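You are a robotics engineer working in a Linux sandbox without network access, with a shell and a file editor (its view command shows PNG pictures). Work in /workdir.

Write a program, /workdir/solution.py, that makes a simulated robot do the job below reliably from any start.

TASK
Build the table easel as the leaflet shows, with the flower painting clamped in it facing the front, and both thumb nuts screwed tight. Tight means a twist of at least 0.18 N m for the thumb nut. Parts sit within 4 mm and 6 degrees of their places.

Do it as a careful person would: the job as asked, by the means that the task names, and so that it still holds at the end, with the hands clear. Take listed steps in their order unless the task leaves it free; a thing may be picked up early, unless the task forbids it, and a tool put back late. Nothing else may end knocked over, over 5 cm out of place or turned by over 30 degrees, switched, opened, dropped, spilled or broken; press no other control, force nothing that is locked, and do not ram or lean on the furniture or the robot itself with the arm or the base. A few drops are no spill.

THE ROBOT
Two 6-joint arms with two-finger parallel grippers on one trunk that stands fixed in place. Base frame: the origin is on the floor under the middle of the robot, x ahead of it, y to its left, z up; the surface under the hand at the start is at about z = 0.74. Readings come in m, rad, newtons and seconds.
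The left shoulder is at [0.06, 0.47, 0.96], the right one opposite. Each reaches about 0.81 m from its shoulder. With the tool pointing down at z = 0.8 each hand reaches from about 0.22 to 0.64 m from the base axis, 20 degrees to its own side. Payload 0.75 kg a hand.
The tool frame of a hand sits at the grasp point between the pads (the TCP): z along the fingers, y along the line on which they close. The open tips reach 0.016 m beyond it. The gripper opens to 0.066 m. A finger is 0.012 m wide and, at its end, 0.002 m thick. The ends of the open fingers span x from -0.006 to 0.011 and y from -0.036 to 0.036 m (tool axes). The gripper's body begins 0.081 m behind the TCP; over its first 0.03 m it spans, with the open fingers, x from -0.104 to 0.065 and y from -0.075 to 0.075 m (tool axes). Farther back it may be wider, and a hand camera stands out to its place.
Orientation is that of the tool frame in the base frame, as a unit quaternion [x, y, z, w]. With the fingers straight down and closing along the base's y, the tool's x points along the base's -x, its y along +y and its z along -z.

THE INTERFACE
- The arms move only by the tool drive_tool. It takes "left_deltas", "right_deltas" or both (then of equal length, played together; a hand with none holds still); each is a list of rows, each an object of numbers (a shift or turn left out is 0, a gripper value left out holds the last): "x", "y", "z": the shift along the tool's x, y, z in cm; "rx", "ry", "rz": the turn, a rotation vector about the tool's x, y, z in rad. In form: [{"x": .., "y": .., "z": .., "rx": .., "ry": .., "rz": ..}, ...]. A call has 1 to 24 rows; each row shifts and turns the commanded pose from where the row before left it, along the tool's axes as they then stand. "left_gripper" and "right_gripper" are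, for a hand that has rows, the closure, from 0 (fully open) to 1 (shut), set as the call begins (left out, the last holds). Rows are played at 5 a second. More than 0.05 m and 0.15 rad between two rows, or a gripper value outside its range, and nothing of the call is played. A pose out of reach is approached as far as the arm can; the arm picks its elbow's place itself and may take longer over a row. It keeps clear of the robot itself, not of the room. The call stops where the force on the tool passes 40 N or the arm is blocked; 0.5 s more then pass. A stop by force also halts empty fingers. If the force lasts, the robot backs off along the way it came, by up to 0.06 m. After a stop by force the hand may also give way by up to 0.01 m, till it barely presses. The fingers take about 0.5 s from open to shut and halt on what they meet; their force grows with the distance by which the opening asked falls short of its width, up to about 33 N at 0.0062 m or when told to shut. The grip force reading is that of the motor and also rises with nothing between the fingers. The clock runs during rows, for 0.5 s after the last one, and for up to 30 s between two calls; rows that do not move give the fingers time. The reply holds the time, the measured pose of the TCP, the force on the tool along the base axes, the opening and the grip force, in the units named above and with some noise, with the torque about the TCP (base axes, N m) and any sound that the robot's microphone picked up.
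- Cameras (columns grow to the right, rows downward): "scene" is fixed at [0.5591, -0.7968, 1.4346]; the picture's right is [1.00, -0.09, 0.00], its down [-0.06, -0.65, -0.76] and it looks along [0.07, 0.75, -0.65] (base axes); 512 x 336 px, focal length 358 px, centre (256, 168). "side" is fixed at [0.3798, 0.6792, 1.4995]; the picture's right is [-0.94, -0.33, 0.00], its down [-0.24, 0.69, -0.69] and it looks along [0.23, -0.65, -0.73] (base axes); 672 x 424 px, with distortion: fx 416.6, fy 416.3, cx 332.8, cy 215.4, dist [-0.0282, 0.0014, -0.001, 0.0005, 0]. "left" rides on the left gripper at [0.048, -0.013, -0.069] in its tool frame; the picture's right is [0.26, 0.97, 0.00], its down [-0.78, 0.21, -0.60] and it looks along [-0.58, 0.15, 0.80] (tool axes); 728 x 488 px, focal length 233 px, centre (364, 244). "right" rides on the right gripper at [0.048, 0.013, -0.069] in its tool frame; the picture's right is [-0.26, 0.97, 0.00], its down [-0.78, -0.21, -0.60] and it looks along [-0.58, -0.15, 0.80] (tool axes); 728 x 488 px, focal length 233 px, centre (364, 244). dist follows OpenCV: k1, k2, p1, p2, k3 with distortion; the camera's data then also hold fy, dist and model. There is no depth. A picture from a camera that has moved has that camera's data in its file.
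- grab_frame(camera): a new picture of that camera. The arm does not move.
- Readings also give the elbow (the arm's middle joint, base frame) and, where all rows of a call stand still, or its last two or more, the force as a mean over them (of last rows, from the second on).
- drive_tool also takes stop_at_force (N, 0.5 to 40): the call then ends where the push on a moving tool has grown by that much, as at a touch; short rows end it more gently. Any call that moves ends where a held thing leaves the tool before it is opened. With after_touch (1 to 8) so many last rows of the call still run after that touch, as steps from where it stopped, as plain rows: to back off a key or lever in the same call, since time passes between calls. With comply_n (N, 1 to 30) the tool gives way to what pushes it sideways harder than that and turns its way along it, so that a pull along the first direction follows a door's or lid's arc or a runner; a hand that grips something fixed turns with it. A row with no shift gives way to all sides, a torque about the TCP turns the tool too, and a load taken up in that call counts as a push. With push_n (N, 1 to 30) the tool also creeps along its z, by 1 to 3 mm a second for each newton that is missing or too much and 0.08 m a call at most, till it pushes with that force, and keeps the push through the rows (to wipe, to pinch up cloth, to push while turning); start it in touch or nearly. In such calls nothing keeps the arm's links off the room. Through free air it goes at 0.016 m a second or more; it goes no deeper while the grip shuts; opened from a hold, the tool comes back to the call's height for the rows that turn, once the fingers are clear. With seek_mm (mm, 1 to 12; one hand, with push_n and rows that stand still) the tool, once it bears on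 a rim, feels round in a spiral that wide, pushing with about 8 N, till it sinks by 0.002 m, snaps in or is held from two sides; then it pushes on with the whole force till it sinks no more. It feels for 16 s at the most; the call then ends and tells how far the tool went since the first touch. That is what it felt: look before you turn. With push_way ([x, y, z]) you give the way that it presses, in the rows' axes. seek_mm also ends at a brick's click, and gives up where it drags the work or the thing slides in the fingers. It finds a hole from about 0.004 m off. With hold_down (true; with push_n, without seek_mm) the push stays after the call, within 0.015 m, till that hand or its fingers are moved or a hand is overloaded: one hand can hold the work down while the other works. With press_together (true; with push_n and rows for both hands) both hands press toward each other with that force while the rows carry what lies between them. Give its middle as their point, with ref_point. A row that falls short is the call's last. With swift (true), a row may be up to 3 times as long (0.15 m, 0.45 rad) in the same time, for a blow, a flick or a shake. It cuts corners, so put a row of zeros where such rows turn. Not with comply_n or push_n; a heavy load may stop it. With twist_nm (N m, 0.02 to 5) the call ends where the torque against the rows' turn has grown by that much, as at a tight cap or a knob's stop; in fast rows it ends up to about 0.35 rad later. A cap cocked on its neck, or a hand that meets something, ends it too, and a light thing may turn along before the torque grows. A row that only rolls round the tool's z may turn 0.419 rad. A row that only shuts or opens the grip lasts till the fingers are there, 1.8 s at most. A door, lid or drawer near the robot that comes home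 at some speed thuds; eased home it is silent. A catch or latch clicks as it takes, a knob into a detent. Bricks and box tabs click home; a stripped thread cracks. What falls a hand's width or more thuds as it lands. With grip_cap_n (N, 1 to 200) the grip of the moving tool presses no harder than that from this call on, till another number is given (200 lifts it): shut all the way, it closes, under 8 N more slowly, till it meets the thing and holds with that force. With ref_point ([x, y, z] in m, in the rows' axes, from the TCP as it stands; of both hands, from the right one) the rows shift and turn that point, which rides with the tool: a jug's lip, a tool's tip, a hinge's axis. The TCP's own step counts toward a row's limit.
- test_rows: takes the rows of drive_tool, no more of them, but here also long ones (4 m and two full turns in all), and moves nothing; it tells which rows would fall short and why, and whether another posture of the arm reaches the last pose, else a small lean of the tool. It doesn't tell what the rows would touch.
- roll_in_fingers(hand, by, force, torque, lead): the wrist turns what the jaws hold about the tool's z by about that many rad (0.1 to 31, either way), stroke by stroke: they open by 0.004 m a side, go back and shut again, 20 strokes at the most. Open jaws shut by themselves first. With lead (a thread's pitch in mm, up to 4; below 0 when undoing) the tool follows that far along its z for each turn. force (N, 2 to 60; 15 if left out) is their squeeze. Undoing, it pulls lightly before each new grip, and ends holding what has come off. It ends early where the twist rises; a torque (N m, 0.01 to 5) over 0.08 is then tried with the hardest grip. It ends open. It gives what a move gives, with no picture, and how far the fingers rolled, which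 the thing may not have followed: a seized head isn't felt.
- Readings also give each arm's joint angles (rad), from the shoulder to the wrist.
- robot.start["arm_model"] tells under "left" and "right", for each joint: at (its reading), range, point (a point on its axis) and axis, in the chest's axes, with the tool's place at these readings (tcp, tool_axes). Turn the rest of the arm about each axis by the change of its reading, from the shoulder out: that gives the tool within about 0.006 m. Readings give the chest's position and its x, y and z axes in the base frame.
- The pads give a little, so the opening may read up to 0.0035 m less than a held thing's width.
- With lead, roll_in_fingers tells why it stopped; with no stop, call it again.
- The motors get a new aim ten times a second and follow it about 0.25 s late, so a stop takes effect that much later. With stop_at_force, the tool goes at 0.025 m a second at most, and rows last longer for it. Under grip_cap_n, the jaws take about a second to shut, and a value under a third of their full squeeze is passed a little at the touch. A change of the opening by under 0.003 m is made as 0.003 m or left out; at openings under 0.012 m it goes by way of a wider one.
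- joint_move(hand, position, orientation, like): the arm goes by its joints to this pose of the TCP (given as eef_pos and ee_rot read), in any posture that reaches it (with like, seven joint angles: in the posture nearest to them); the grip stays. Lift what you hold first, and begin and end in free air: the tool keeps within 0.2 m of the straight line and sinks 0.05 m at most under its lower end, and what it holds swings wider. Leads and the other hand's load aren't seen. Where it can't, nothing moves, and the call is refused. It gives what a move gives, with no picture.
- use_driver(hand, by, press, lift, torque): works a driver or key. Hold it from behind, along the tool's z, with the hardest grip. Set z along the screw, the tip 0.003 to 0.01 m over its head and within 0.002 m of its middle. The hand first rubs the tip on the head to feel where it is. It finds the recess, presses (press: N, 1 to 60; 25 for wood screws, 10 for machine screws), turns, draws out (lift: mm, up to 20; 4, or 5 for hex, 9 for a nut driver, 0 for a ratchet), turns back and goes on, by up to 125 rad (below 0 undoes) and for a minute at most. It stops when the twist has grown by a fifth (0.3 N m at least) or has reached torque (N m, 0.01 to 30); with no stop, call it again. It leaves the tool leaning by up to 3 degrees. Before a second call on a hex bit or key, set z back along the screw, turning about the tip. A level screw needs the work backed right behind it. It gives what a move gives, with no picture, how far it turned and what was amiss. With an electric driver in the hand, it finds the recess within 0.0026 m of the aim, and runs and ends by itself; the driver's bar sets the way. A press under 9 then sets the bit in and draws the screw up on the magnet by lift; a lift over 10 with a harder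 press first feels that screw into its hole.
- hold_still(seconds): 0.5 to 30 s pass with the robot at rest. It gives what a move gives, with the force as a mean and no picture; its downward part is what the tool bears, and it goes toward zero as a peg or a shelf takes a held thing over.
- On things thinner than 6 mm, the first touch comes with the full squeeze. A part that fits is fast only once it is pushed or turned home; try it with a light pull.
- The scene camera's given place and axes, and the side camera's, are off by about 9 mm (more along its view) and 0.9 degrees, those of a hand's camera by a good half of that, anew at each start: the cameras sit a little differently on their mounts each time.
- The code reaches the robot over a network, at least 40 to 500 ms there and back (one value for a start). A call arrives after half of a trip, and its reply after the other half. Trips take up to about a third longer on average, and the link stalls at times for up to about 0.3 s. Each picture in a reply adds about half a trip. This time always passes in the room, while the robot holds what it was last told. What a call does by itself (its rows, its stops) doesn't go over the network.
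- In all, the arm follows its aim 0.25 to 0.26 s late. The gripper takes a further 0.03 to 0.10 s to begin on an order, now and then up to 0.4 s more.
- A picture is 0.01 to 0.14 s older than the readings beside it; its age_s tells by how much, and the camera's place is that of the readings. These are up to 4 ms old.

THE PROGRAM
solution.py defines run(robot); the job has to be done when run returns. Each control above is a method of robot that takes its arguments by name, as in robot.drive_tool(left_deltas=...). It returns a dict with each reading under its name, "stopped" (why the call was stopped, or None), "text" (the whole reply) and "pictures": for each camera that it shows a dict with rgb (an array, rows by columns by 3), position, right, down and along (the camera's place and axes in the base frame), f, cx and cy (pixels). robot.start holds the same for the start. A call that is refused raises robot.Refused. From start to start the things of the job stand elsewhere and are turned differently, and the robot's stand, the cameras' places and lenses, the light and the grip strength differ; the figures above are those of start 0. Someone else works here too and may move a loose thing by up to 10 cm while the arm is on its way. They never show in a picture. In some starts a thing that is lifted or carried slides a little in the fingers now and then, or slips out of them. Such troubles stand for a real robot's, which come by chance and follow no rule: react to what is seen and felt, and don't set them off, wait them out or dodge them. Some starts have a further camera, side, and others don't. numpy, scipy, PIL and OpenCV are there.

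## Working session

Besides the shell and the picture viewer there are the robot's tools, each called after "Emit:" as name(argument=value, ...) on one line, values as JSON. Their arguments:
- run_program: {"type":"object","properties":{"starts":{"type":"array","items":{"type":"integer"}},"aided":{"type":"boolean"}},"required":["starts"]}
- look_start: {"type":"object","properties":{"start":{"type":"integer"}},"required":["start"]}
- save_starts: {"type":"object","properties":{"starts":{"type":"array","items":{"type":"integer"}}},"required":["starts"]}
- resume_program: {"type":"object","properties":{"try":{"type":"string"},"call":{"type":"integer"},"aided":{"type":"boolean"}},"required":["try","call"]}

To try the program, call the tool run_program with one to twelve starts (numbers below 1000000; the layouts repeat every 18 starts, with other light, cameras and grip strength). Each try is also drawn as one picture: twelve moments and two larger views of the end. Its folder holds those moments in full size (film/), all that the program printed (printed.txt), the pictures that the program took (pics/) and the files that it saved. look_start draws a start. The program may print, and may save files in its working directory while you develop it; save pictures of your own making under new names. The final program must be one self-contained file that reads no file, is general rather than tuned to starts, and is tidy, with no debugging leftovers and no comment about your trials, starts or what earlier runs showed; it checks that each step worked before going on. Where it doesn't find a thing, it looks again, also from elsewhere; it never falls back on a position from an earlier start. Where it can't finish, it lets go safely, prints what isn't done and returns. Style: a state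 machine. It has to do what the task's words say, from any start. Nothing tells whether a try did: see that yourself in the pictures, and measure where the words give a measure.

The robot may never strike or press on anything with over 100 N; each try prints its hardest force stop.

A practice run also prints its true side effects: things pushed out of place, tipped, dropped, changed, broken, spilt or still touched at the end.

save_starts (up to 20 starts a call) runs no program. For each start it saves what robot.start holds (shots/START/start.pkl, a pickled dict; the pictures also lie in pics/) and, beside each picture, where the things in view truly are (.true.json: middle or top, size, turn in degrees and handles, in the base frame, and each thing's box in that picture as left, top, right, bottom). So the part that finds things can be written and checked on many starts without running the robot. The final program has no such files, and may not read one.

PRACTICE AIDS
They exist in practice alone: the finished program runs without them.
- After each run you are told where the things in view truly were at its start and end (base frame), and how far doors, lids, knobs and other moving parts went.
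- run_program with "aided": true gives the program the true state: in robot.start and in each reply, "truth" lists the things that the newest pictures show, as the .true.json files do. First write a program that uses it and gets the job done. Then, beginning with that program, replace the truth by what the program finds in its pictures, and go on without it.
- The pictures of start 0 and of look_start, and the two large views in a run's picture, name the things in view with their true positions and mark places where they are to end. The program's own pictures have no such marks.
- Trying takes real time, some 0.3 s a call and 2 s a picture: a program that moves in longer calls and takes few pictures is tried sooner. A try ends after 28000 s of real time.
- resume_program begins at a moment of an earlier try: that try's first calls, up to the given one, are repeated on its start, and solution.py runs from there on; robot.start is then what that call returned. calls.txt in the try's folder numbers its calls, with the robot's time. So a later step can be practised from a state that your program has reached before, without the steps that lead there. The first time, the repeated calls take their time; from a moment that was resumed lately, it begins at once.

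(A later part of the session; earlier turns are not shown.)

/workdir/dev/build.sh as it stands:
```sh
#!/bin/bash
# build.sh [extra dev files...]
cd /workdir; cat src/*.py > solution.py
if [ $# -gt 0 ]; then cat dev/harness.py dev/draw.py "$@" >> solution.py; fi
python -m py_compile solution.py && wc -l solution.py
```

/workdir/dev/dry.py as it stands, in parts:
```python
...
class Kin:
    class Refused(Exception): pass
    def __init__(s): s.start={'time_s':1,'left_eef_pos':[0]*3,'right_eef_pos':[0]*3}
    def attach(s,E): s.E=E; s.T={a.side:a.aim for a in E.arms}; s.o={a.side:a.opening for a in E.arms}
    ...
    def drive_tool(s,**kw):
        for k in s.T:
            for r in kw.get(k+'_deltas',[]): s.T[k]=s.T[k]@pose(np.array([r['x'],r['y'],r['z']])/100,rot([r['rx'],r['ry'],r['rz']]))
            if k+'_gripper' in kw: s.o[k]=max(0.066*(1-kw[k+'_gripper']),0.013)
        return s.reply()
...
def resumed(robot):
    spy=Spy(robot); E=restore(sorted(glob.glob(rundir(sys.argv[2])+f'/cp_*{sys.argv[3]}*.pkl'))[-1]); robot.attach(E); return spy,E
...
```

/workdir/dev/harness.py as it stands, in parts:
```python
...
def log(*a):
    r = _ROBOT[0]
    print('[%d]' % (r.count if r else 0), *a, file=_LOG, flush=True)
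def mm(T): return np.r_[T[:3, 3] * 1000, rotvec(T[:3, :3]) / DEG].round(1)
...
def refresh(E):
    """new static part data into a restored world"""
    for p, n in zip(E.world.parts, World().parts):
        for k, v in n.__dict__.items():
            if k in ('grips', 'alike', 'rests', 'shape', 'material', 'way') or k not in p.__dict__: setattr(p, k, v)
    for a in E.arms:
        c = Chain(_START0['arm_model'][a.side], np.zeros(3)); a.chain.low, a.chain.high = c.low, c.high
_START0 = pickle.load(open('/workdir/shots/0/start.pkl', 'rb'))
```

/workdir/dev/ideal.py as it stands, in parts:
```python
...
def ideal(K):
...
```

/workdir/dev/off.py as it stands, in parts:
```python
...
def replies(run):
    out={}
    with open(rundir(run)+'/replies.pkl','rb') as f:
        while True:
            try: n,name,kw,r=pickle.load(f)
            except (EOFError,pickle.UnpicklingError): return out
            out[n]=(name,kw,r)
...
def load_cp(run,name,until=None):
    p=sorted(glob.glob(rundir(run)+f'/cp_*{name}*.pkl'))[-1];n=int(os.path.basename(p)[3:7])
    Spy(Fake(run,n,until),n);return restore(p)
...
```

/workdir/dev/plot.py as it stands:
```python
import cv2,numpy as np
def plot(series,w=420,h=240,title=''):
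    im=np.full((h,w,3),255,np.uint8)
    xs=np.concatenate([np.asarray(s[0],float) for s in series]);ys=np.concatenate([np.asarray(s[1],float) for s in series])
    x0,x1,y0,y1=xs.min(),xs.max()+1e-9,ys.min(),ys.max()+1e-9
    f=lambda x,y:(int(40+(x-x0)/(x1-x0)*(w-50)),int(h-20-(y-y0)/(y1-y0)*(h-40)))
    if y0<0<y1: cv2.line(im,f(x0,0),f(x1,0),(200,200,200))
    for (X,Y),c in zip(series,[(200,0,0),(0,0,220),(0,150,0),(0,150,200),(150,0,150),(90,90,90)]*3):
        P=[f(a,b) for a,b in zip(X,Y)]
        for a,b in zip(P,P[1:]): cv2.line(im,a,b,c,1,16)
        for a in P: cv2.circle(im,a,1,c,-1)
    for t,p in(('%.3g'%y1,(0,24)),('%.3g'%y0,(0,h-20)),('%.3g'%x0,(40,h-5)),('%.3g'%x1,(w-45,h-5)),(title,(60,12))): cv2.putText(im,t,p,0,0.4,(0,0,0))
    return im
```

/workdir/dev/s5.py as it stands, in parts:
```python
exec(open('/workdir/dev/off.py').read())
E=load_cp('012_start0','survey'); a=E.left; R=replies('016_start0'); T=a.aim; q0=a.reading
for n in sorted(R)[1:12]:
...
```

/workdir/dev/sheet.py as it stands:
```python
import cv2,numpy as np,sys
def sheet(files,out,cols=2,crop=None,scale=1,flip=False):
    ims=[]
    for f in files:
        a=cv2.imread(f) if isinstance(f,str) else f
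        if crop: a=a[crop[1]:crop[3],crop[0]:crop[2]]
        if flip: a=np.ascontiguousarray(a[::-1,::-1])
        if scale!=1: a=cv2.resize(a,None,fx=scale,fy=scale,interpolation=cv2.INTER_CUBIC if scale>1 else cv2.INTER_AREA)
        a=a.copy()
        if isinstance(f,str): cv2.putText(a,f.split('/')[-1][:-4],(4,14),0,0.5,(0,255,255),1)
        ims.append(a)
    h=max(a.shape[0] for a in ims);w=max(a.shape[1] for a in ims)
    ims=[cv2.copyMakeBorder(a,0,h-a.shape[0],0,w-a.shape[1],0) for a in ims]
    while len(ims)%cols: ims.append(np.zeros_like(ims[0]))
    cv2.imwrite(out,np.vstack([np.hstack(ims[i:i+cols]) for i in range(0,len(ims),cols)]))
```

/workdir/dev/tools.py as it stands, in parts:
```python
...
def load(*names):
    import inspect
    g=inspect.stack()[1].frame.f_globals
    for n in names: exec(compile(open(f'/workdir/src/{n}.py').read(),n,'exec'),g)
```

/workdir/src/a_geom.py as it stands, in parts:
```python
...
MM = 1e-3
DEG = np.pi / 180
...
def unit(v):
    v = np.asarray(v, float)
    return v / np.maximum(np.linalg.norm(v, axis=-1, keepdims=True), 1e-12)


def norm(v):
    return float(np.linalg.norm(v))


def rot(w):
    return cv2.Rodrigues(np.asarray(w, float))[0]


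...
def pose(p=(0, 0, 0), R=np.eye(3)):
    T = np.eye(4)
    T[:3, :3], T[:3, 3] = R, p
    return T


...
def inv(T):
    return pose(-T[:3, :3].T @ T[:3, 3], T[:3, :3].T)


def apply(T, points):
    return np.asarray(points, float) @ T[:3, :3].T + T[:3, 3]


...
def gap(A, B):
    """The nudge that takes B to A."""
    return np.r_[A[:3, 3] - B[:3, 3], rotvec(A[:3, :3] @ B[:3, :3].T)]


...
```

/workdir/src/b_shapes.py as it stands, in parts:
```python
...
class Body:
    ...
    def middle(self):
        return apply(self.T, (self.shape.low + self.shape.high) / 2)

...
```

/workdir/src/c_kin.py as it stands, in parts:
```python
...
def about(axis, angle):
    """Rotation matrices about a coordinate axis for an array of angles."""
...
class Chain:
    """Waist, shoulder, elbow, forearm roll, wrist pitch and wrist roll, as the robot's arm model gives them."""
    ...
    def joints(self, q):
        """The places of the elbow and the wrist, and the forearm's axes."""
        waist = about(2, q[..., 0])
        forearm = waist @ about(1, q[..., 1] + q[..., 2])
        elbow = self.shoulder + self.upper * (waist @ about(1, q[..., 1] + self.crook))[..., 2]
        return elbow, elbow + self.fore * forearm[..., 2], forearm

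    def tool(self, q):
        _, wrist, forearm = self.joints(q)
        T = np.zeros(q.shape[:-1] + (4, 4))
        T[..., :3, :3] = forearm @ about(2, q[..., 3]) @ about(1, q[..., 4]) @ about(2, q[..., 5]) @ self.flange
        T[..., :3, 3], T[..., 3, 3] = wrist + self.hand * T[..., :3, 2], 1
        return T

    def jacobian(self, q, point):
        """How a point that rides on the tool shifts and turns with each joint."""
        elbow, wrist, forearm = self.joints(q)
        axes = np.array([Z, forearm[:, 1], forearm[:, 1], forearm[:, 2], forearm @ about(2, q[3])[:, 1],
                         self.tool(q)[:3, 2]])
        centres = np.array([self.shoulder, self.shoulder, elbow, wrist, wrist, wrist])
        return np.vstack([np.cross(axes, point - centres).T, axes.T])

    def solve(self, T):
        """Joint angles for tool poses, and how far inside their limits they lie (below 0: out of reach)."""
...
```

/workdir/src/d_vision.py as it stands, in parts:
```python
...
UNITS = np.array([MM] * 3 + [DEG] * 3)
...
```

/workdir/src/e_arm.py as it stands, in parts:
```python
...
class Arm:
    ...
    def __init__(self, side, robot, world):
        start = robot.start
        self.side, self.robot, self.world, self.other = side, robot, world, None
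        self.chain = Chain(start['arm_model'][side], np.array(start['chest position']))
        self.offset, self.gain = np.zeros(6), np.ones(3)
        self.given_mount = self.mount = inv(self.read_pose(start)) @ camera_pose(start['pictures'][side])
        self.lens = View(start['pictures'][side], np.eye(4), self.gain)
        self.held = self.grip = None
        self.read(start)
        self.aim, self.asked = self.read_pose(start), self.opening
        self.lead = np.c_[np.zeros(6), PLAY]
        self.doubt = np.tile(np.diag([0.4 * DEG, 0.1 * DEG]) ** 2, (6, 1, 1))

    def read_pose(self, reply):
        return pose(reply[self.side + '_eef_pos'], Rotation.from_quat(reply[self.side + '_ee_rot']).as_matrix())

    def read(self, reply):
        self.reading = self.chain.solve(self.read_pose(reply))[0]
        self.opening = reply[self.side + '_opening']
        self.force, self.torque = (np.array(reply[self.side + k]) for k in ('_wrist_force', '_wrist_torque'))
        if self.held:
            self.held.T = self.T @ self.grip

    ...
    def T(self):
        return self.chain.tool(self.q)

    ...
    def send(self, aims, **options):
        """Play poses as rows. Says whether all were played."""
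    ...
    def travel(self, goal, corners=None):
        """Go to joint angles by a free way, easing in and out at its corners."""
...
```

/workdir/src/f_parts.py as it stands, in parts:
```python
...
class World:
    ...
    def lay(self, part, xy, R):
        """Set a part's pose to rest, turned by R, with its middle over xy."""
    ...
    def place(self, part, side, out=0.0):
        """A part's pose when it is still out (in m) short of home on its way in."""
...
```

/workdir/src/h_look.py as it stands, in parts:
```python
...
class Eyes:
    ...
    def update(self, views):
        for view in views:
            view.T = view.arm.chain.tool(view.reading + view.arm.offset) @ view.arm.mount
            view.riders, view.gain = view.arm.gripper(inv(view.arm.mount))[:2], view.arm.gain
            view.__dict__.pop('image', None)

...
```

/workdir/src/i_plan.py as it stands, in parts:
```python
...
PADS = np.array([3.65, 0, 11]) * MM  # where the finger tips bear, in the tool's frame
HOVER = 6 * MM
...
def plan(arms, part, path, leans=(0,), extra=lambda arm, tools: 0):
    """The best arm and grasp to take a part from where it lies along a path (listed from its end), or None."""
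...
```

View /workdir/v/a.png

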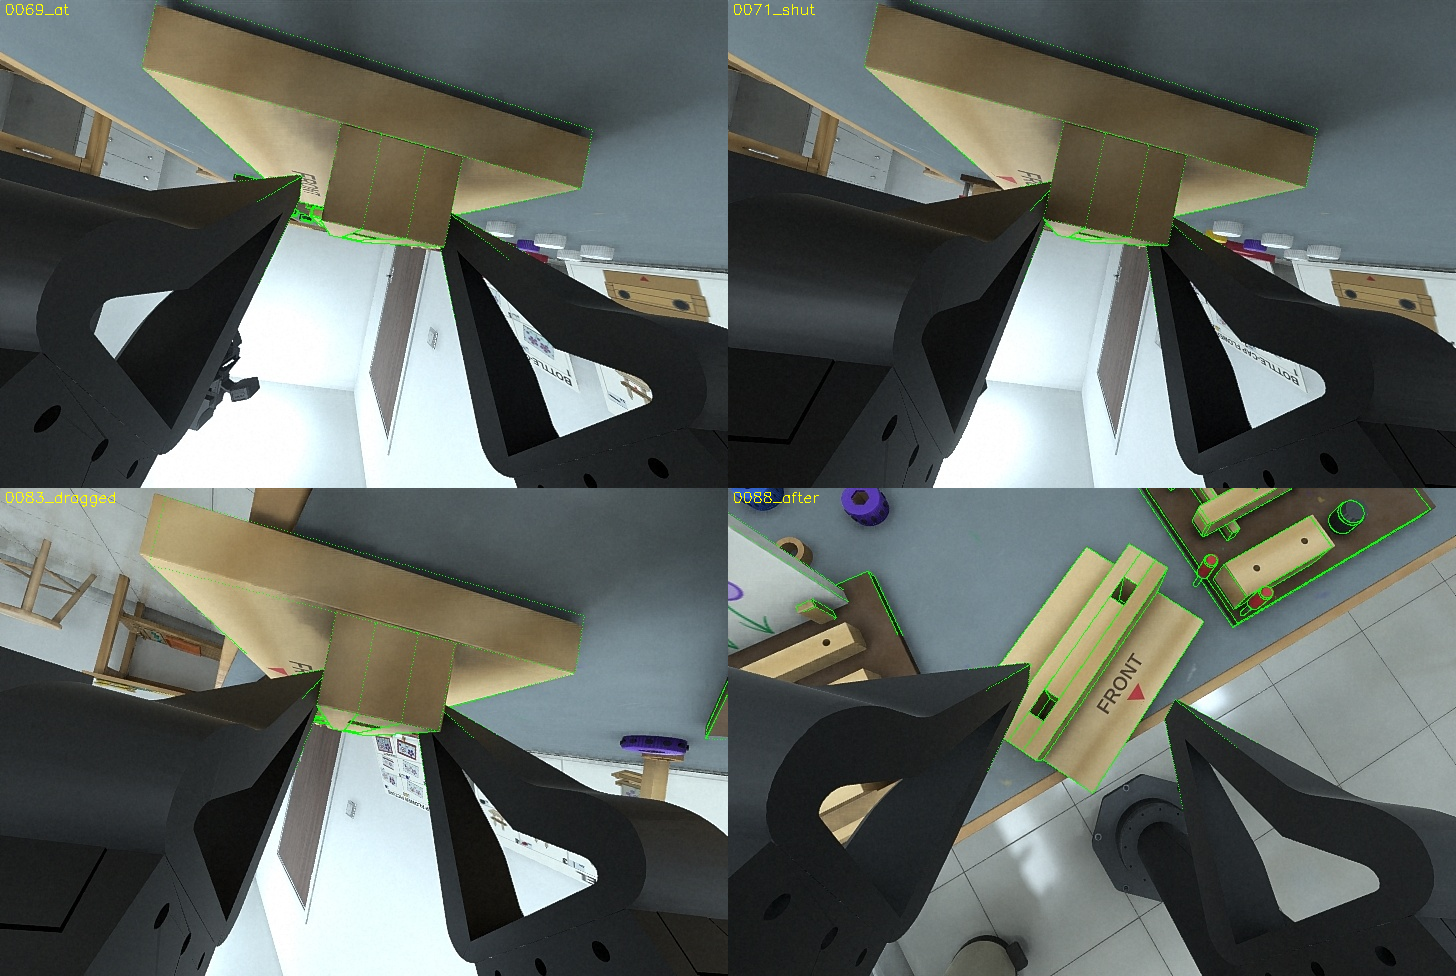

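```bash
cd /workdir && cat > dev/s4.py <<'EOF'
exec(open('/workdir/dev/off.py').read()); exec(open('/workdir/dev/x2.py').read()); exec(open('/workdir/dev/ideal.py').read())
DX,A=float(sys.argv[1]),float(sys.argv[2])
for K in map(int,sys.argv[3:]):
    E=ideal(K); W=E.world; t=time.time()
    m=W.base.middle(); d=unit([-1,np.clip((0.02-m[1])*12,-0.7,0.7),0])*DX
    W.lay(W.base,(m+d)[:2],about(2,A*DEG)); out=[f'{K} {mm(W.base.T)[[0,1,5]]}']
    for part,side in [(W.uprights[0],1),(W.uprights[1],-1),(W.pins[0],1),(W.pins[1],-1),(W.ledge,0),(W.painting,0),(W.clamp,0),(W.rail,0),(W.nuts[0],1),(W.nuts[1],-1)]:
        path=[W.place(part,side,o) for o in np.linspace(0,part.way+HOVER+10*MM,int(part.way/0.02)+3)]
        cost,p=plan(E.arms,part,path)
        if p is None or cost>4: cost,p=plan(E.arms,part,path,(0,-8,8,-16,16))
        if p is None: out.append(f'{part.name[:4]} NONE')
        else:
            g=p[1].T; c=(apply(g,PADS)*1000).round(); z=(part.T@part.alike[p[2]]@g)[:3,2]
            out.append(f"{part.name[:4]} {cost:.1f} {c[1]:.0f},{c[2]:.0f} t{np.degrees(np.arccos(-z[2])):.0f}")
        part.T=path[0]; part.built=True
    print('|'.join(out))
EOF
(OMP_NUM_THREADS=1 python dev/s4.py 0.04 26 0 2 16 4 5 11 7 10 > v/o1.txt &  OMP_NUM_THREADS=1 python dev/s4.py 0.07 26 0 2 16 4 5 11 > v/o2.txt; wait); cat v/o1.txt v/o2.txt
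```

```text
0 [560.2   8.7  26. ]|upri 0.2 0,110 t0|upri 0.4 0,130 t45|stop 1.1 0,27 t0|stop 1.1 0,27 t0|ledg 1.7 84,14 t38|pain 12.7 -25,105 t40|clam 1.3 0,11 t52|head 2.9 -60,10 t38|thum 2.8 0,11 t60|thum 2.2 0,11 t60
2 [560.2  35.7  26. ]|upri 0.2 0,130 t8|upri 0.3 0,110 t45|stop 1.2 0,27 t7|stop 1.0 0,27 t0|ledg 1.9 84,14 t38|pain 11.7 -25,105 t40|clam 1.7 0,11 t52|head 4.7 -75,10 t23|thum 3.0 0,11 t60|thum 2.2 0,11 t60
16 [565.7 -29.9  26. ]|upri 0.2 0,110 t15|upri 0.4 0,130 t8|stop NONE|stop 1.0 0,27 t0|ledg 1.9 84,14 t45|pain 8.7 78,105 t75|clam 2.4 30,11 t52|head 3.1 -75,10 t45|thum 2.4 0,11 t52|thum 2.2 0,11 t45
4 [510.2  35.7  26. ]|upri 0.2 0,130 t7|upri 0.2 0,130 t15|stop 2.0 0,27 t8|stop 1.1 0,27 t0|ledg 2.0 84,14 t60|pain 1.7 -25,105 t30|clam 1.5 0,11 t45|head 2.1 0,10 t45|thum 2.8 0,11 t53|thum 1.0 0,11 t45
5 [515.7  74.3  26. ]|upri 0.3 0,130 t8|upri 0.2 0,130 t8|stop 1.5 0,27 t15|stop 1.0 0,27 t0|ledg 1.9 84,14 t60|pain 1.1 -25,105 t30|clam 1.8 15,11 t38|head 0.8 -60,10 t38|thum NONE|thum 2.2 0,11 t60
11 [515.7 -29.9  26. ]|upri 0.2 0,110 t8|upri 0.2 0,110 t15|stop 1.2 0,27 t7|stop 1.1 0,27 t0|ledg 2.0 84,14 t38|pain 4.2 78,105 t83|clam 1.7 0,11 t52|head 2.7 0,10 t45|thum 2.2 0,11 t45|thum 1.7 0,11 t38
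7 [460.2  35.7  26. ]|upri 0.2 0,130 t8|upri 0.2 0,130 t15|stop 3.5 0,27 t22|stop 1.2 0,27 t7|ledg 2.1 84,14 t60|pain 0.4 0,105 t15|clam 1.3 0,11 t30|head 1.9 0,10 t30|thum 2.3 0,11 t53|thum 1.6 0,11 t60
10 [460.2   8.7  26. ]|upri 0.2 0,110 t8|upri 0.2 0,110 t15|stop 1.7 0,27 t22|stop 1.2 0,27 t8|ledg 3.3 92,14 t30|pain 1.1 -25,105 t30|clam 1.4 0,11 t38|head 2.0 0,10 t38|thum 2.1 0,11 t52|thum 1.6 0,11 t60
0 [531.4  17.3  26. ]|upri 0.2 0,110 t0|upri 0.4 0,130 t45|stop 1.1 0,27 t0|stop 1.1 0,27 t0|ledg 1.8 84,14 t38|pain 11.4 -25,105 t40|clam 1.0 0,11 t45|head 2.6 -60,10 t38|thum 2.7 0,11 t60|thum 2.2 0,11 t60
2 [531.4  27.1  26. ]|upri 0.2 0,110 t8|upri 0.3 0,130 t45|stop 1.0 0,27 t0|stop 1.0 0,27 t0|ledg 2.0 84,14 t38|pain 11.0 -25,105 t34|clam 1.5 0,11 t45|head 4.0 -75,10 t23|thum 2.4 0,11 t60|thum 2.2 0,11 t60
16 [541.1 -12.7  26. ]|upri 0.2 0,110 t8|upri 0.4 0,130 t8|stop NONE|stop 1.0 0,27 t0|ledg 1.8 84,14 t38|pain 8.6 78,105 t75|clam 1.8 0,11 t52|head 3.0 -75,10 t38|thum 2.4 0,11 t52|thum 2.1 0,11 t45
4 [481.4  27.1  26. ]|upri 0.2 0,110 t23|upri 0.2 0,130 t15|stop 2.0 0,27 t15|stop 1.1 0,27 t0|ledg 2.1 92,14 t30|pain 1.4 -25,105 t30|clam 1.4 0,11 t38|head 2.0 0,10 t38|thum 2.3 0,11 t53|thum 0.9 0,11 t52
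5 [491.1  57.   26. ]|upri 0.2 0,110 t0|upri 0.2 0,130 t15|stop 1.5 0,27 t15|stop 1.0 0,27 t0|ledg 2.0 84,14 t60|pain 0.8 0,105 t15|clam 1.8 15,11 t30|head 0.8 -60,10 t38|thum 3.0 0,11 t53|thum 2.2 0,11 t45
11 [491.1 -12.7  26. ]|upri 0.2 0,110 t8|upri 0.2 0,110 t8|stop 1.5 0,27 t15|stop 1.1 0,27 t0|ledg 2.0 92,14 t30|pain 3.2 -25,105 t38|clam 1.5 0,11 t45|head 2.1 0,10 t45|thum 2.1 0,11 t45|thum 1.7 0,11 t38
```

```bash
cd /workdir && cat > dev/x3.py <<'EOF'
def run(robot):
    robot,E=resumed(robot); refresh(E); W=E.world; data=[]
    a=E.left
    a.travel(np.array([-35,35,75,-60,45,60])*DEG); log(mm(a.T))
    u0=a.chain.solve(a.aim)[0]
    def go(u,rows=1,tag=0):
        a.send([a.chain.tool(u)]*rows); data.append((tag,robot.last['time_s'],u-u0,a.reading-u0,np.array(robot.last['left_joint angles'])[Chain.USED]*a.chain.sign-u0,a.force))
    s=np.r_[np.arange(1,16),np.arange(14,-16,-1),np.arange(-14,1)]*0.1*DEG
    for k in s: go(u0+k)
    for k in (1.5,-1.5,0): 
        for i in range(8): go(u0+k*DEG,3,1)
    for j in (0,1,2):
        for k in np.r_[np.arange(2,15,2),np.arange(12,-15,-2),np.arange(-12,1,4)]*0.1*DEG: go(u0+k*np.eye(6)[j],1,2+j)
    pickle.dump(data,open('data.pkl','wb'))
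EOF
dev/build.sh dev/x3.py; cat dev/plot.py
```

```text
1366 solution.py
import cv2,numpy as np
def plot(series,w=420,h=240,title=''):
    im=np.full((h,w,3),255,np.uint8)
    xs=np.concatenate([np.asarray(s[0],float) for s in series]);ys=np.concatenate([np.asarray(s[1],float) for s in series])
    x0,x1,y0,y1=xs.min(),xs.max()+1e-9,ys.min(),ys.max()+1e-9
    f=lambda x,y:(int(40+(x-x0)/(x1-x0)*(w-50)),int(h-20-(y-y0)/(y1-y0)*(h-40)))
    if y0<0<y1: cv2.line(im,f(x0,0),f(x1,0),(200,200,200))
    for (X,Y),c in zip(series,[(200,0,0),(0,0,220),(0,150,0),(0,150,200),(150,0,150),(90,90,90)]*3):
        P=[f(a,b) for a,b in zip(X,Y)]
        for a,b in zip(P,P[1:]): cv2.line(im,a,b,c,1,16)
        for a in P: cv2.circle(im,a,1,c,-1)
    for t,p in(('%.3g'%y1,(0,24)),('%.3g'%y0,(0,h-20)),('%.3g'%x0,(40,h-5)),('%.3g'%x1,(w-45,h-5)),(title,(60,12))): cv2.putText(im,t,p,0,0.4,(0,0,0))
    return im
```

Emit:
resume_program(try="016_start0", call=90)

```text
start 0: the program ran to its end; ended at 423 s after 161 calls; force stops 0; side effects: easel base was pushed out of place; picture: runs/017_start0/film.png
truly, at the start (base frame, m): easel upright middle [0.557, -0.282, 0.763], turned -180.0 degrees; stop pin middle [0.454, -0.152, 0.765], turned 72.0 degrees; easel upright middle [0.621, -0.281, 0.763], turned -180.0 degrees; stop pin middle [0.51, -0.133, 0.757], turned 164.0 degrees; easel ledge middle [0.478, 0.291, 0.761], turned -93.0 degrees; flower painting middle [0.674, 0.28, 0.808], turned -93.0 degrees; canvas clamp middle [0.559, 0.286, 0.757], turned -93.0 degrees; head rail middle [0.625, 0.283, 0.755], turned -93.0 degrees; thumb nut middle [0.487, -0.307, 0.756], turned 90.0 degrees; thumb nut middle [0.507, -0.417, 0.756], turned 84.0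 degrees; upright board middle [0.549, -0.281, 0.754], turned -90.0 degrees; easel base middle [0.594, -0.005, 0.765], turned -90.0 degrees
truly, at the end (base frame, m): easel upright middle [0.557, -0.282, 0.763], turned -180.0 degrees; stop pin middle [0.454, -0.152, 0.765], turned 72.0 degrees; easel upright middle [0.621, -0.281, 0.763], turned -180.0 degrees; stop pin middle [0.51, -0.133, 0.757], turned 164.0 degrees; easel ledge middle [0.478, 0.291, 0.761], turned -93.0 degrees; flower painting middle [0.674, 0.28, 0.808], turned -93.0 degrees; canvas clamp middle [0.559, 0.286, 0.757], turned -93.0 degrees; head rail middle [0.625, 0.283, 0.755], turned -93.0 degrees; thumb nut middle [0.487, -0.307, 0.756], turned 90.0 degrees; thumb nut middle [0.507, -0.417, 0.756], turned 84.0 degrees; easel base middle [0.483, 0.02, 0.765], turned -64.0 degrees; white bottle cap middle [0.759, -0.069, 0.746], turned 77.0 degrees; violet bottle cap middle [0.731, -0.134, 0.746], turned -21.0 degrees; upright board middle [0.549, -0.281, 0.754], turned -90.0 degrees; rail board middle [0.57, 0.286, 0.754], turned -93.0 degrees; violet print cap middle [0.759, 0.135, 0.746], turned -90.0 degrees
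```

```bash
cd /workdir && python - <<'EOF'
exec(open('/workdir/dev/off.py').read())
D=pickle.load(open('runs/017_start0/data.pkl','rb'))
tag=np.array([d[0] for d in D]);U,Q,J=(np.array([d[k] for d in D])/DEG for k in (2,3,4));n=np.arange(len(D))
ims=[plot([(n,U[:,j]),(n,Q[:,j]),(n,J[:,j])],800,330,f'joint {j}') for j in range(6)]
sheet(ims,'v/a.png',2)
EOF
```

```text
(no output)
```

View /workdir/v/a.png

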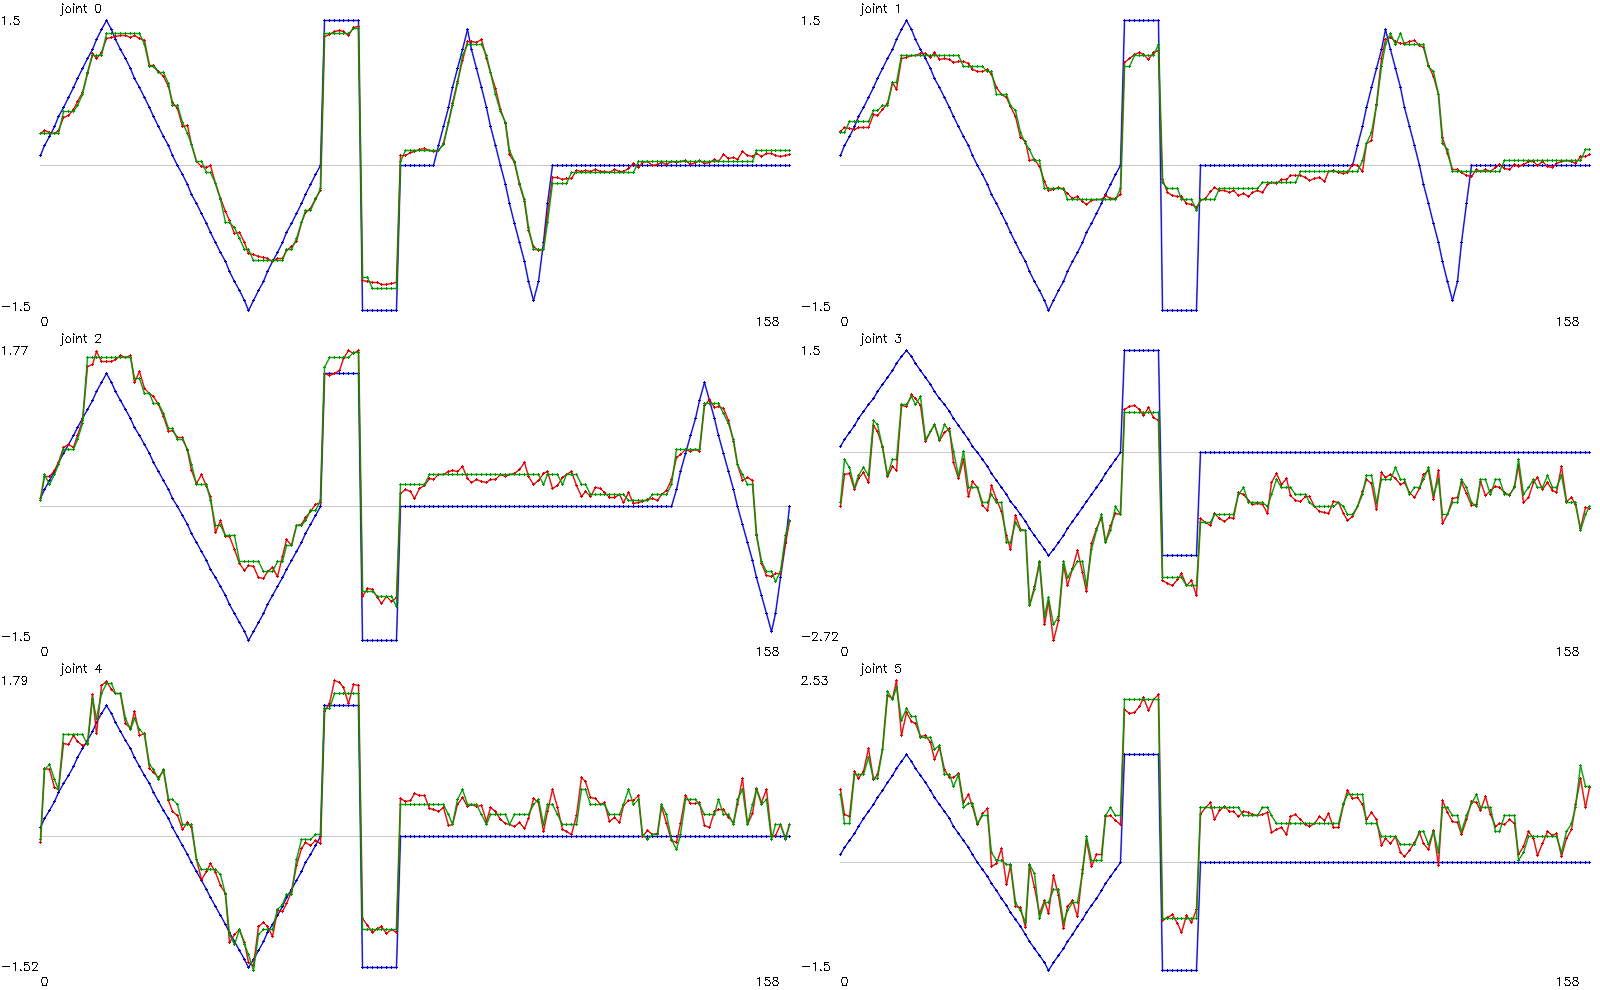

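```bash
cd /workdir && cat > dev/x3.py <<'EOF'
def run(robot):
    robot,E=resumed(robot); refresh(E); W=E.world; data=[]
    a=E.left
    a.travel(np.array([-35,35,75,-60,45,60])*DEG); log(mm(a.T))
    u0=a.chain.solve(a.aim)[0]; T0=a.aim
    def raw(rows,tag,rec=True,**kw):
        r=robot.drive_tool(left_deltas=rows,**kw); a.read(r)
        if rec: data.append((tag,r['time_s'],a.reading-u0,gap(a.read_pose(r),T0)))
    Z0={'x':0}
    for i in range(12): raw([{'x':1e-5*(-1)**i}],'tiny')
    for i in range(12): raw([{'x':0.005*(-1)**i}],'.05mm')
    for i in range(12): raw([{'x':0.05*(-1)**i}],'.5mm')
    for i in range(12): raw([{'x':0.05*(-1)**i},Z0,Z0,Z0],'.5mm+3zero')
    for i in range(12): raw([{'x':0.01*(-1)**i}]*6,'6x.1mm')
    for i in range(12): raw([{'x':0.05*(-1)**i}],'.5mm stop',stop_at_force=30)
    def go(us,tag,rec=True,**kw):
        a.send([a.chain.tool(u) for u in us],**kw)
        if rec: data.append((tag,robot.last['time_s'],a.reading-u0,gap(a.read_pose(robot.last),T0)))
    d=np.ones(6)*2.5*DEG
    for i in range(10): go([u0+d]*2,0,False); go([u0],'step')
    for i in range(10): go([u0+d]*2,0,False); go([u0]*5,'step+zeros')
    for i in range(10): go([u0+d]*2,0,False); go([u0+d*k for k in (.7,.45,.25,.12,.05,0,0,0)],'ease')
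    pickle.dump(data,open('data.pkl','wb'))
    for t in dict.fromkeys(x[0] for x in data):
        Q=np.array([x[2] for x in data if x[0]==t])/DEG; G=np.array([x[3] for x in data if x[0]==t])/UNITS
        log('%-12s'%t,'mean',Q.mean(0),'sd',Q.std(0),'pose sd',G.std(0))
EOF
dev/build.sh dev/x3.py
```

```text
1378 solution.py
```

Emit:
resume_program(try="016_start0", call=90)

```text
start 0: the program ran to its end; ended at 445 s after 134 calls; force stops 0; side effects: easel base was pushed out of place; picture: runs/018_start0/film.png
truly, at the start (base frame, m): easel upright middle [0.557, -0.282, 0.763], turned -180.0 degrees; stop pin middle [0.454, -0.152, 0.765], turned 72.0 degrees; easel upright middle [0.621, -0.281, 0.763], turned -180.0 degrees; stop pin middle [0.51, -0.133, 0.757], turned 164.0 degrees; easel ledge middle [0.478, 0.291, 0.761], turned -93.0 degrees; flower painting middle [0.674, 0.28, 0.808], turned -93.0 degrees; canvas clamp middle [0.559, 0.286, 0.757], turned -93.0 degrees; head rail middle [0.625, 0.283, 0.755], turned -93.0 degrees; thumb nut middle [0.487, -0.307, 0.756], turned 90.0 degrees; thumb nut middle [0.507, -0.417, 0.756], turned 84.0 degrees; upright board middle [0.549, -0.281, 0.754], turned -90.0 degrees; easel base middle [0.594, -0.005, 0.765], turned -90.0 degrees
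truly, at the end (base frame, m): easel upright middle [0.557, -0.282, 0.763], turned -180.0 degrees; stop pin middle [0.454, -0.152, 0.765], turned 72.0 degrees; easel upright middle [0.621, -0.281, 0.763], turned -180.0 degrees; stop pin middle [0.51, -0.133, 0.757], turned 164.0 degrees; easel ledge middle [0.478, 0.291, 0.761], turned -93.0 degrees; flower painting middle [0.674, 0.28, 0.808], turned -93.0 degrees; canvas clamp middle [0.559, 0.286, 0.757], turned -93.0 degrees; head rail middle [0.625, 0.283, 0.755], turned -93.0 degrees; thumb nut middle [0.487, -0.307, 0.756], turned 90.0 degrees; thumb nut middle [0.507, -0.417, 0.756], turned 84.0 degrees; easel base middle [0.483, 0.02, 0.765], turned -64.0 degrees; white bottle cap middle [0.759, -0.069, 0.746], turned 77.0 degrees; violet bottle cap middle [0.731, -0.134, 0.746], turned -21.0 degrees; rail board middle [0.57, 0.286, 0.754], turned -93.0 degrees; upright board middle [0.549, -0.281, 0.754], turned -90.0 degrees; violet print cap middle [0.759, 0.135, 0.746], turned -90.0 degrees
```

```bash
cd /workdir && d=$(ls -d runs/* | tail -1); cat $d/log.txt
```

```text
[90] resumed /workdir/runs/016_start0/cp_0090_dragged@2601_3849_3819_10410_3762_-3925_10403.pkl 5
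[92] [484.4  16.3 948.7  69.4 118.8 -58. ]
[224] tiny         mean [ 0.28  0.36  0.03 -0.6   0.47  0.75] sd [0.   0.01 0.03 0.02 0.01 0.03] pose sd [0.07 0.05 0.1  0.   0.   0.  ]
[224] .05mm        mean [ 0.26  0.36  0.03 -0.6   0.45  0.75] sd [0.01 0.01 0.04 0.03 0.02 0.04] pose sd [0.1  0.   0.13 0.   0.   0.  ]
[224] .5mm         mean [ 0.23  0.34  0.06 -0.5   0.41  0.67] sd [0.01 0.02 0.04 0.1  0.05 0.1 ] pose sd [0.05 0.04 0.08 0.05 0.04 0.02]
[224] .5mm+3zero   mean [ 0.21  0.32  0.07 -0.5   0.37  0.67] sd [0.01 0.01 0.02 0.06 0.02 0.05] pose sd [0.04 0.07 0.07 0.03 0.02 0.01]
[224] 6x.1mm       mean [ 0.22  0.34  0.05 -0.5   0.44  0.61] sd [0.02 0.03 0.06 0.07 0.1  0.07] pose sd [0.07 0.05 0.09 0.03 0.05 0.06]
[224] .5mm stop    mean [ 0.24  0.36  0.03 -0.52  0.52  0.62] sd [0.01 0.01 0.03 0.02 0.01 0.02] pose sd [0.1  0.03 0.07 0.   0.   0.  ]
[224] step         mean [ 0.36  1.47  0.45 -0.39  0.51  0.61] sd [0.07 0.13 0.24 0.21 0.15 0.27] pose sd [0.58 0.49 0.44 0.09 0.07 0.11]
[224] step+zeros   mean [ 0.39  1.36  0.37 -0.34  0.42  0.39] sd [0.05 0.12 0.2  0.24 0.18 0.32] pose sd [0.69 0.21 1.04 0.15 0.14 0.17]
[224] ease         mean [ 0.57  1.63 -0.01 -0.1   0.47  0.07] sd [0.06 0.1  0.16 0.28 0.06 0.24] pose sd [0.53 0.44 0.67 0.15 0.11 0.08]
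```

```bash
cd /workdir && cat > dev/s6.py <<'EOF'
exec(open('/workdir/dev/off.py').read())
def moves(runs,side):
    R={}
    for r in runs: R.update({k:v for k,v in replies(r).items() if v[0]!='start' or k==0})
    s=R[0][2]; ch=Chain(s['arm_model'][side],np.array(s['chest position']))
    rp=lambda r:pose(r[side+'_eef_pos'],Rotation.from_quat(r[side+'_ee_rot']).as_matrix())
    T=rp(s); T0=T; A=[ch.solve(T)[0]]; out=[]
    for n in sorted(R)[1:]:
        name,kw,r=R[n]
        if name!='drive_tool' or side+'_deltas' not in kw: continue
        for w in kw[side+'_deltas']:
            T=T@pose(np.array([w['x'],w['y'],w['z']])/100,rot([w['rx'],w['ry'],w['rz']])); A.append(ch.solve(T)[0])
        if len(A)>7 and norm(A[-2]-A[-4])<1e-7 and norm(A[-1]-A[-2])>1e-7:
            q=ch.solve(rp(r))[0]; out.append((q,A[-2]-q,np.sign(np.round(A[-2]-A[-1],6)),A[-2]-A[-7]))
    return ch,T0,out
def feats(ch,T0,q,way):
    Ji=np.linalg.inv(ch.jacobian(q,T0[:3,3]))
    e,w,f=ch.joints(q); t=ch.tool(q)[:3,3]
    J=[ch.jacobian(q,p)[2] for p in ((w+t)/2,(e+w)/2,(ch.shoulder+e)/2)]
    g=J[0]*1+J[1]*[1,1,1,0,0,0]*0.7+J[2]*[1,1,0,0,0,0]*0.8
    return np.hstack([Ji*UNITS/DEG,np.diag(g)[:,1:5],np.diag(way)])
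for runs in [['011_start%d'%k] for k in (2,4,6,8)]+[['012_start0']]:
  for side in('left','right'):
    ch,T0,M=moves(runs,side)
    F=np.vstack([feats(ch,T0,q,w) for q,l,w,d in M]); y=np.concatenate([l for q,l,w,d in M])/DEG; ok=np.concatenate([np.abs(d)>1*DEG for q,l,w,d in M])
    x=np.linalg.solve(F[ok].T@F[ok]+1e-4*np.eye(F.shape[1]),F[ok].T@y[ok]); r=np.where(ok,y-F@x,np.nan).reshape(-1,6)
    print(runs[0],side,len(M),'D',x[:6].round(1),'g',x[6:10].round(1),'play',x[10:],'res',np.nanstd(r,axis=0))
EOF
python dev/s6.py
```

```text
011_start2 left 13 D [-0.4  0.5 -5.3  0.6  0.6 -0. ] g [0.9 0.9 2.6 5.4] play [0.27 0.63 0.31 0.15 0.03 0.27] res [0.12 0.14 0.1  0.13 0.09 0.11]
011_start2 right 13 D [ 0.2 -1.1 -7.7 -1.   0.7 -0.1] g [1.2 1.2 6.2 0.6] play [0.2  0.66 0.5  0.08 0.2  0.27] res [0.08 0.2  0.22 0.17 0.14 0.17]
011_start4 left 13 D [-0.7  0.2 -8.1  1.   0.9 -0.1] g [1.3 1.3 5.2 3.7] play [0.32 0.65 0.41 0.13 0.1  0.22] res [0.08 0.15 0.2  0.16 0.19 0.15]
011_start4 right 13 D [-1.4 -0.9 -9.7 -1.1  1.   0.1] g [1.4 1.9 3.1 1.8] play [0.22 0.71 0.48 0.3  0.2  0.35] res [0.13 0.16 0.18 0.25 0.12 0.18]
011_start6 left 13 D [ 0.7  1.1 -8.3  0.8  0.6 -0. ] g [1.  1.6 3.4 0. ] play [ 0.18  0.54  0.36  0.22 -0.    0.39] res [0.09 0.2  0.18 0.14 0.21 0.15]
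011_start6 right 13 D [-0.3 -0.4 -7.7 -0.8  0.9  0.1] g [1.4 0.5 6.7 8.3] play [0.29 0.68 0.26 0.05 0.31 0.33] res [0.15 0.08 0.24 0.07 0.21 0.18]
011_start8 left 13 D [ -1.7   0.8 -10.3   1.2   1.   -0. ] g [ 1.2  1.8  4.8 -3.4] play [0.2  0.53 0.45 0.17 0.18 0.31] res [0.04 0.18 0.14 0.11 0.11 0.1 ]
011_start8 right 13 D [-1.3 -1.  -8.5 -0.8  0.7  0.1] g [ 1.3  1.5  7.8 -1.1] play [0.2  0.6  0.32 0.09 0.03 0.32] res [0.09 0.16 0.22 0.09 0.15 0.09]
012_start0 left 13 D [  0.6  -1.5 -10.1   1.3   0.8   0. ] g [1.8 0.6 4.1 6.3] play [0.31 0.71 0.35 0.09 0.16 0.27] res [0.06 0.17 0.15 0.1  0.23 0.12]
012_start0 right 13 D [ 0.6  0.1 -7.9 -0.6  1.   0.2] g [1.4 0.9 5.  0.1] play [0.31 0.65 0.38 0.17 0.03 0.27] res [0.05 0.19 0.26 0.12 0.16 0.19]
```

```bash
cd /workdir && cat > dev/x3.py <<'EOF'
def run(robot):
    robot,E=resumed(robot); refresh(E); W=E.world; data=[]
    a=E.left
    a.travel(np.array([-35,35,75,-60,45,60])*DEG)
    u0=a.chain.solve(a.aim)[0]; u=u0.copy(); e=np.eye(6)[0]*DEG
    def go(us,tag,**kw):
        a.send([a.chain.tool(u) for u in us],**kw); data.append((tag,robot.last['time_s'],a.reading-us[-1]))
    for tag,step,rows,kw in (('.2x1',.2,1,{}),('.2x1 stop',.2,1,dict(stop_at_force=35)),('.2x8',.2,8,{}),('.05x1',.05,1,{}),('.6x1',.6,1,{}),('.6x1 stop',.6,1,dict(stop_at_force=35)),('.6x6',.6,6,{}),('.6x20',.6,20,{})):
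        for i in range(14):
            go([u+e*step*(k+1)/rows for k in range(rows)],tag,**kw); u=u+e*step
    pickle.dump(data,open('data.pkl','wb'))
    for t in dict.fromkeys(x[0] for x in data):
        Q=np.array([x[2] for x in data if x[0]==t])[2:]/DEG
        log('%-12s'%t,'mean',Q.mean(0),'sd',Q.std(0),'step sd',np.diff(Q,axis=0).std(0))
EOF
dev/build.sh dev/x3.py
```

```text
1366 solution.py
```

Emit:
resume_program(try="016_start0", call=90)

```text
start 0: the program ran to its end; ended at 458 s after 114 calls; force stops 0; side effects: easel base was pushed out of place; picture: runs/019_start0/film.png
truly, at the start (base frame, m): easel upright middle [0.557, -0.282, 0.763], turned -180.0 degrees; stop pin middle [0.454, -0.152, 0.765], turned 72.0 degrees; easel upright middle [0.621, -0.281, 0.763], turned -180.0 degrees; stop pin middle [0.51, -0.133, 0.757], turned 164.0 degrees; easel ledge middle [0.478, 0.291, 0.761], turned -93.0 degrees; flower painting middle [0.674, 0.28, 0.808], turned -93.0 degrees; canvas clamp middle [0.559, 0.286, 0.757], turned -93.0 degrees; head rail middle [0.625, 0.283, 0.755], turned -93.0 degrees; thumb nut middle [0.487, -0.307, 0.756], turned 90.0 degrees; thumb nut middle [0.507, -0.417, 0.756], turned 84.0 degrees; upright board middle [0.549, -0.281, 0.754], turned -90.0 degrees; easel base middle [0.594, -0.005, 0.765], turned -90.0 degrees
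truly, at the end (base frame, m): easel upright middle [0.557, -0.282, 0.763], turned -180.0 degrees; stop pin middle [0.454, -0.152, 0.765], turned 72.0 degrees; easel upright middle [0.621, -0.281, 0.763], turned -180.0 degrees; stop pin middle [0.51, -0.133, 0.757], turned 164.0 degrees; easel ledge middle [0.478, 0.291, 0.761], turned -93.0 degrees; flower painting middle [0.674, 0.28, 0.808], turned -93.0 degrees; canvas clamp middle [0.559, 0.286, 0.757], turned -93.0 degrees; head rail middle [0.625, 0.283, 0.755], turned -93.0 degrees; thumb nut middle [0.487, -0.307, 0.756], turned 90.0 degrees; thumb nut middle [0.507, -0.417, 0.756], turned 84.0 degrees; cork ring middle [0.759, 0.305, 0.744], turned 90.0 degrees; rail board middle [0.57, 0.286, 0.754], turned -93.0 degrees; roller core middle [0.869, 0.315, 0.804], turned -90.0 degrees; roller axle middle [0.824, 0.605, 0.763], turned 180.0 degrees; cork ring middle [0.744, 0.225, 0.744], turned 90.0 degrees; axle rest middle [0.804, 0.605, 0.749], turned -90.0 degrees
```

```bash
cd /workdir && d=$(ls -d runs/* | tail -1); cat $d/log.txt
```

```text
[90] resumed /workdir/runs/016_start0/cp_0090_dragged@2601_3849_3819_10410_3762_-3925_10403.pkl 5
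[204] .2x1         mean [-0.19  0.34  0.07 -0.37  0.45  0.26] sd [0.05 0.03 0.06 0.08 0.15 0.11] step sd [0.05 0.05 0.1  0.14 0.15 0.19]
[204] .2x1 stop    mean [-0.09  0.31  0.44 -1.    0.31  1.01] sd [0.06 0.05 0.28 0.34 0.21 0.4 ] step sd [0.1  0.06 0.12 0.24 0.23 0.22]
[204] .2x8         mean [-0.48  0.24  0.95 -1.68 -0.21  1.66] sd [0.17 0.04 0.23 0.33 0.4  0.27] step sd [0.09 0.05 0.12 0.25 0.39 0.2 ]
[204] .05x1        mean [-0.73  0.15  1.32 -2.02 -0.73  2.17] sd [0.06 0.02 0.04 0.08 0.14 0.09] step sd [0.05 0.03 0.07 0.11 0.09 0.13]
[204] .6x1         mean [-0.67  0.11  1.45 -2.47 -0.71  2.48] sd [0.09 0.03 0.07 0.19 0.14 0.17] step sd [0.11 0.05 0.12 0.28 0.16 0.23]
[204] .6x1 stop    mean [-0.64  0.11  1.58 -2.55 -0.55  2.59] sd [0.04 0.04 0.09 0.2  0.09 0.22] step sd [0.05 0.06 0.11 0.18 0.12 0.24]
[204] .6x6         mean [-0.59  0.19  1.79 -2.97 -0.73  2.69] sd [0.06 0.08 0.08 0.11 0.21 0.12] step sd [0.1  0.04 0.11 0.19 0.2  0.14]
[204] .6x20        mean [ 0.33  0.39  2.38 -3.68  0.32  3.04] sd [0.36 0.06 0.36 0.37 0.41 0.3 ] step sd [0.08 0.04 0.09 0.34 0.21 0.22]
```

```bash
cd /workdir && cat > dev/s7.py <<'EOF'
exec(open('/workdir/dev/off.py').read())
E=load_cp('016_start0','dragged'); a=E.left; R=replies('019_start0')
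print(R[100][2]['text'][:700]); print(R[100][1])
ims=[]
for name,(dp,dr) in {'exact':(9,9),'r3':(9,3),'p2r3':(2,3)}.items():
    T=a.aim; G=[]
    for n in sorted(R)[1:]:
        _,kw,r=R[n]
        for w in kw['left_deltas']:
            T=T@pose(np.round([w['x'],w['y'],w['z']],dp)/100,rot(np.round([w['rx'],w['ry'],w['rz']],dr)))
        G.append(gap(a.read_pose(r),T)/UNITS)
    G=np.array(G)[2:]; n=np.arange(len(G))
    ims+=[plot([(n,G[:,k]) for k in range(3)],700,260,name+' pos'),plot([(n,G[:,k]) for k in range(3,6)],700,260,name+' rot')]
sheet(ims,'v/a.png',2)
EOF
python dev/s7.py
```

```text
time_s: 273.8
left_eef_pos: [0.5012, 0.0254, 0.9541]
left_ee_rot: [0.427, 0.773, -0.375, 0.284]
left_wrist_force: [-0.5, -0.8, 0.2]
left_wrist_torque: [0.02, 0.01, 0.0]
left_opening: 0.0597
left_grip_force: 0.0
left_joint angles: [0.592, 0.616, 0.0, 1.311, 1.079, 0.773, -1.063]
left_elbow: [0.2438, 0.346, 1.1698]
right_eef_pos: [0.3761, -0.3927, 1.0404]
right_ee_rot: [-0.125, 0.992, 0.013, -0.003]
right_wrist_force: [-0.8, -0.3, 0.0]
right_wrist_torque: [0.0, -0.03, 0.0]
right_opening: 0.0659
right_grip_force: 0.1
right_joint angles: [0.225, -0.106, 0.0, 1.759, 0.026, 1.492, -0.03]
right_elbow: [0.086, -0.464, 1.265]
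left joints allow a turn about the tool's z of: [1.92, -4.014]
chest positi
{'left_deltas': [{'x': -0.004231280240607482, 'y': 0.19113170105572452, 'z': -0.10688060250044207, 'rx': -0.0026623438842346523, 'ry': -0.0011464670274152632, 'rz': -0.0019447969530510853}], 'left_gripper': 0.09090909090909094}
```

View /workdir/v/a.png

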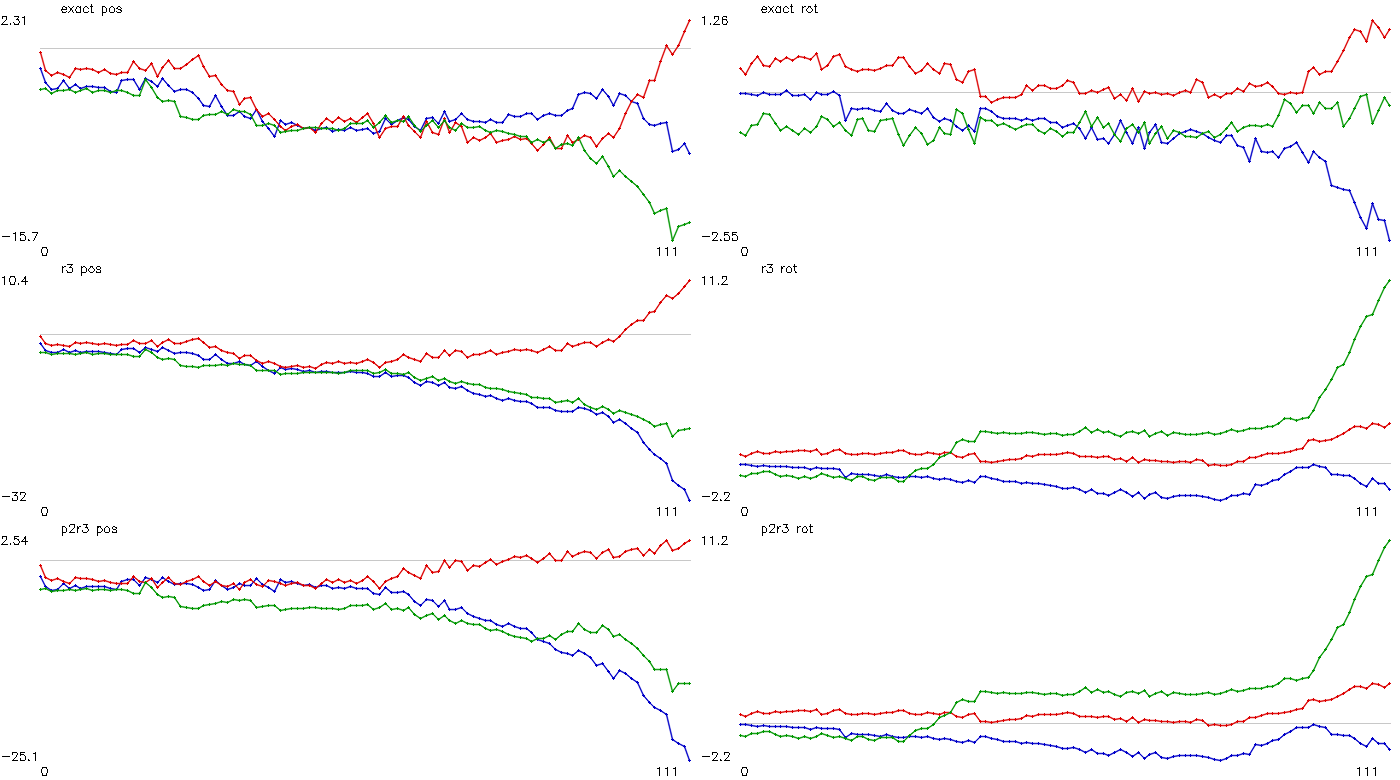

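```bash
cd /workdir && sed -i "s/{'exact':(9,9),'r3':(9,3),'p2r3':(2,3)}/{'p2r9':(2,9),'p2r4':(2,4),'p9r4':(9,4)}/; s/^print(R\[100\].*//" dev/s7.py && python dev/s7.py
```

```text
(no output)
```

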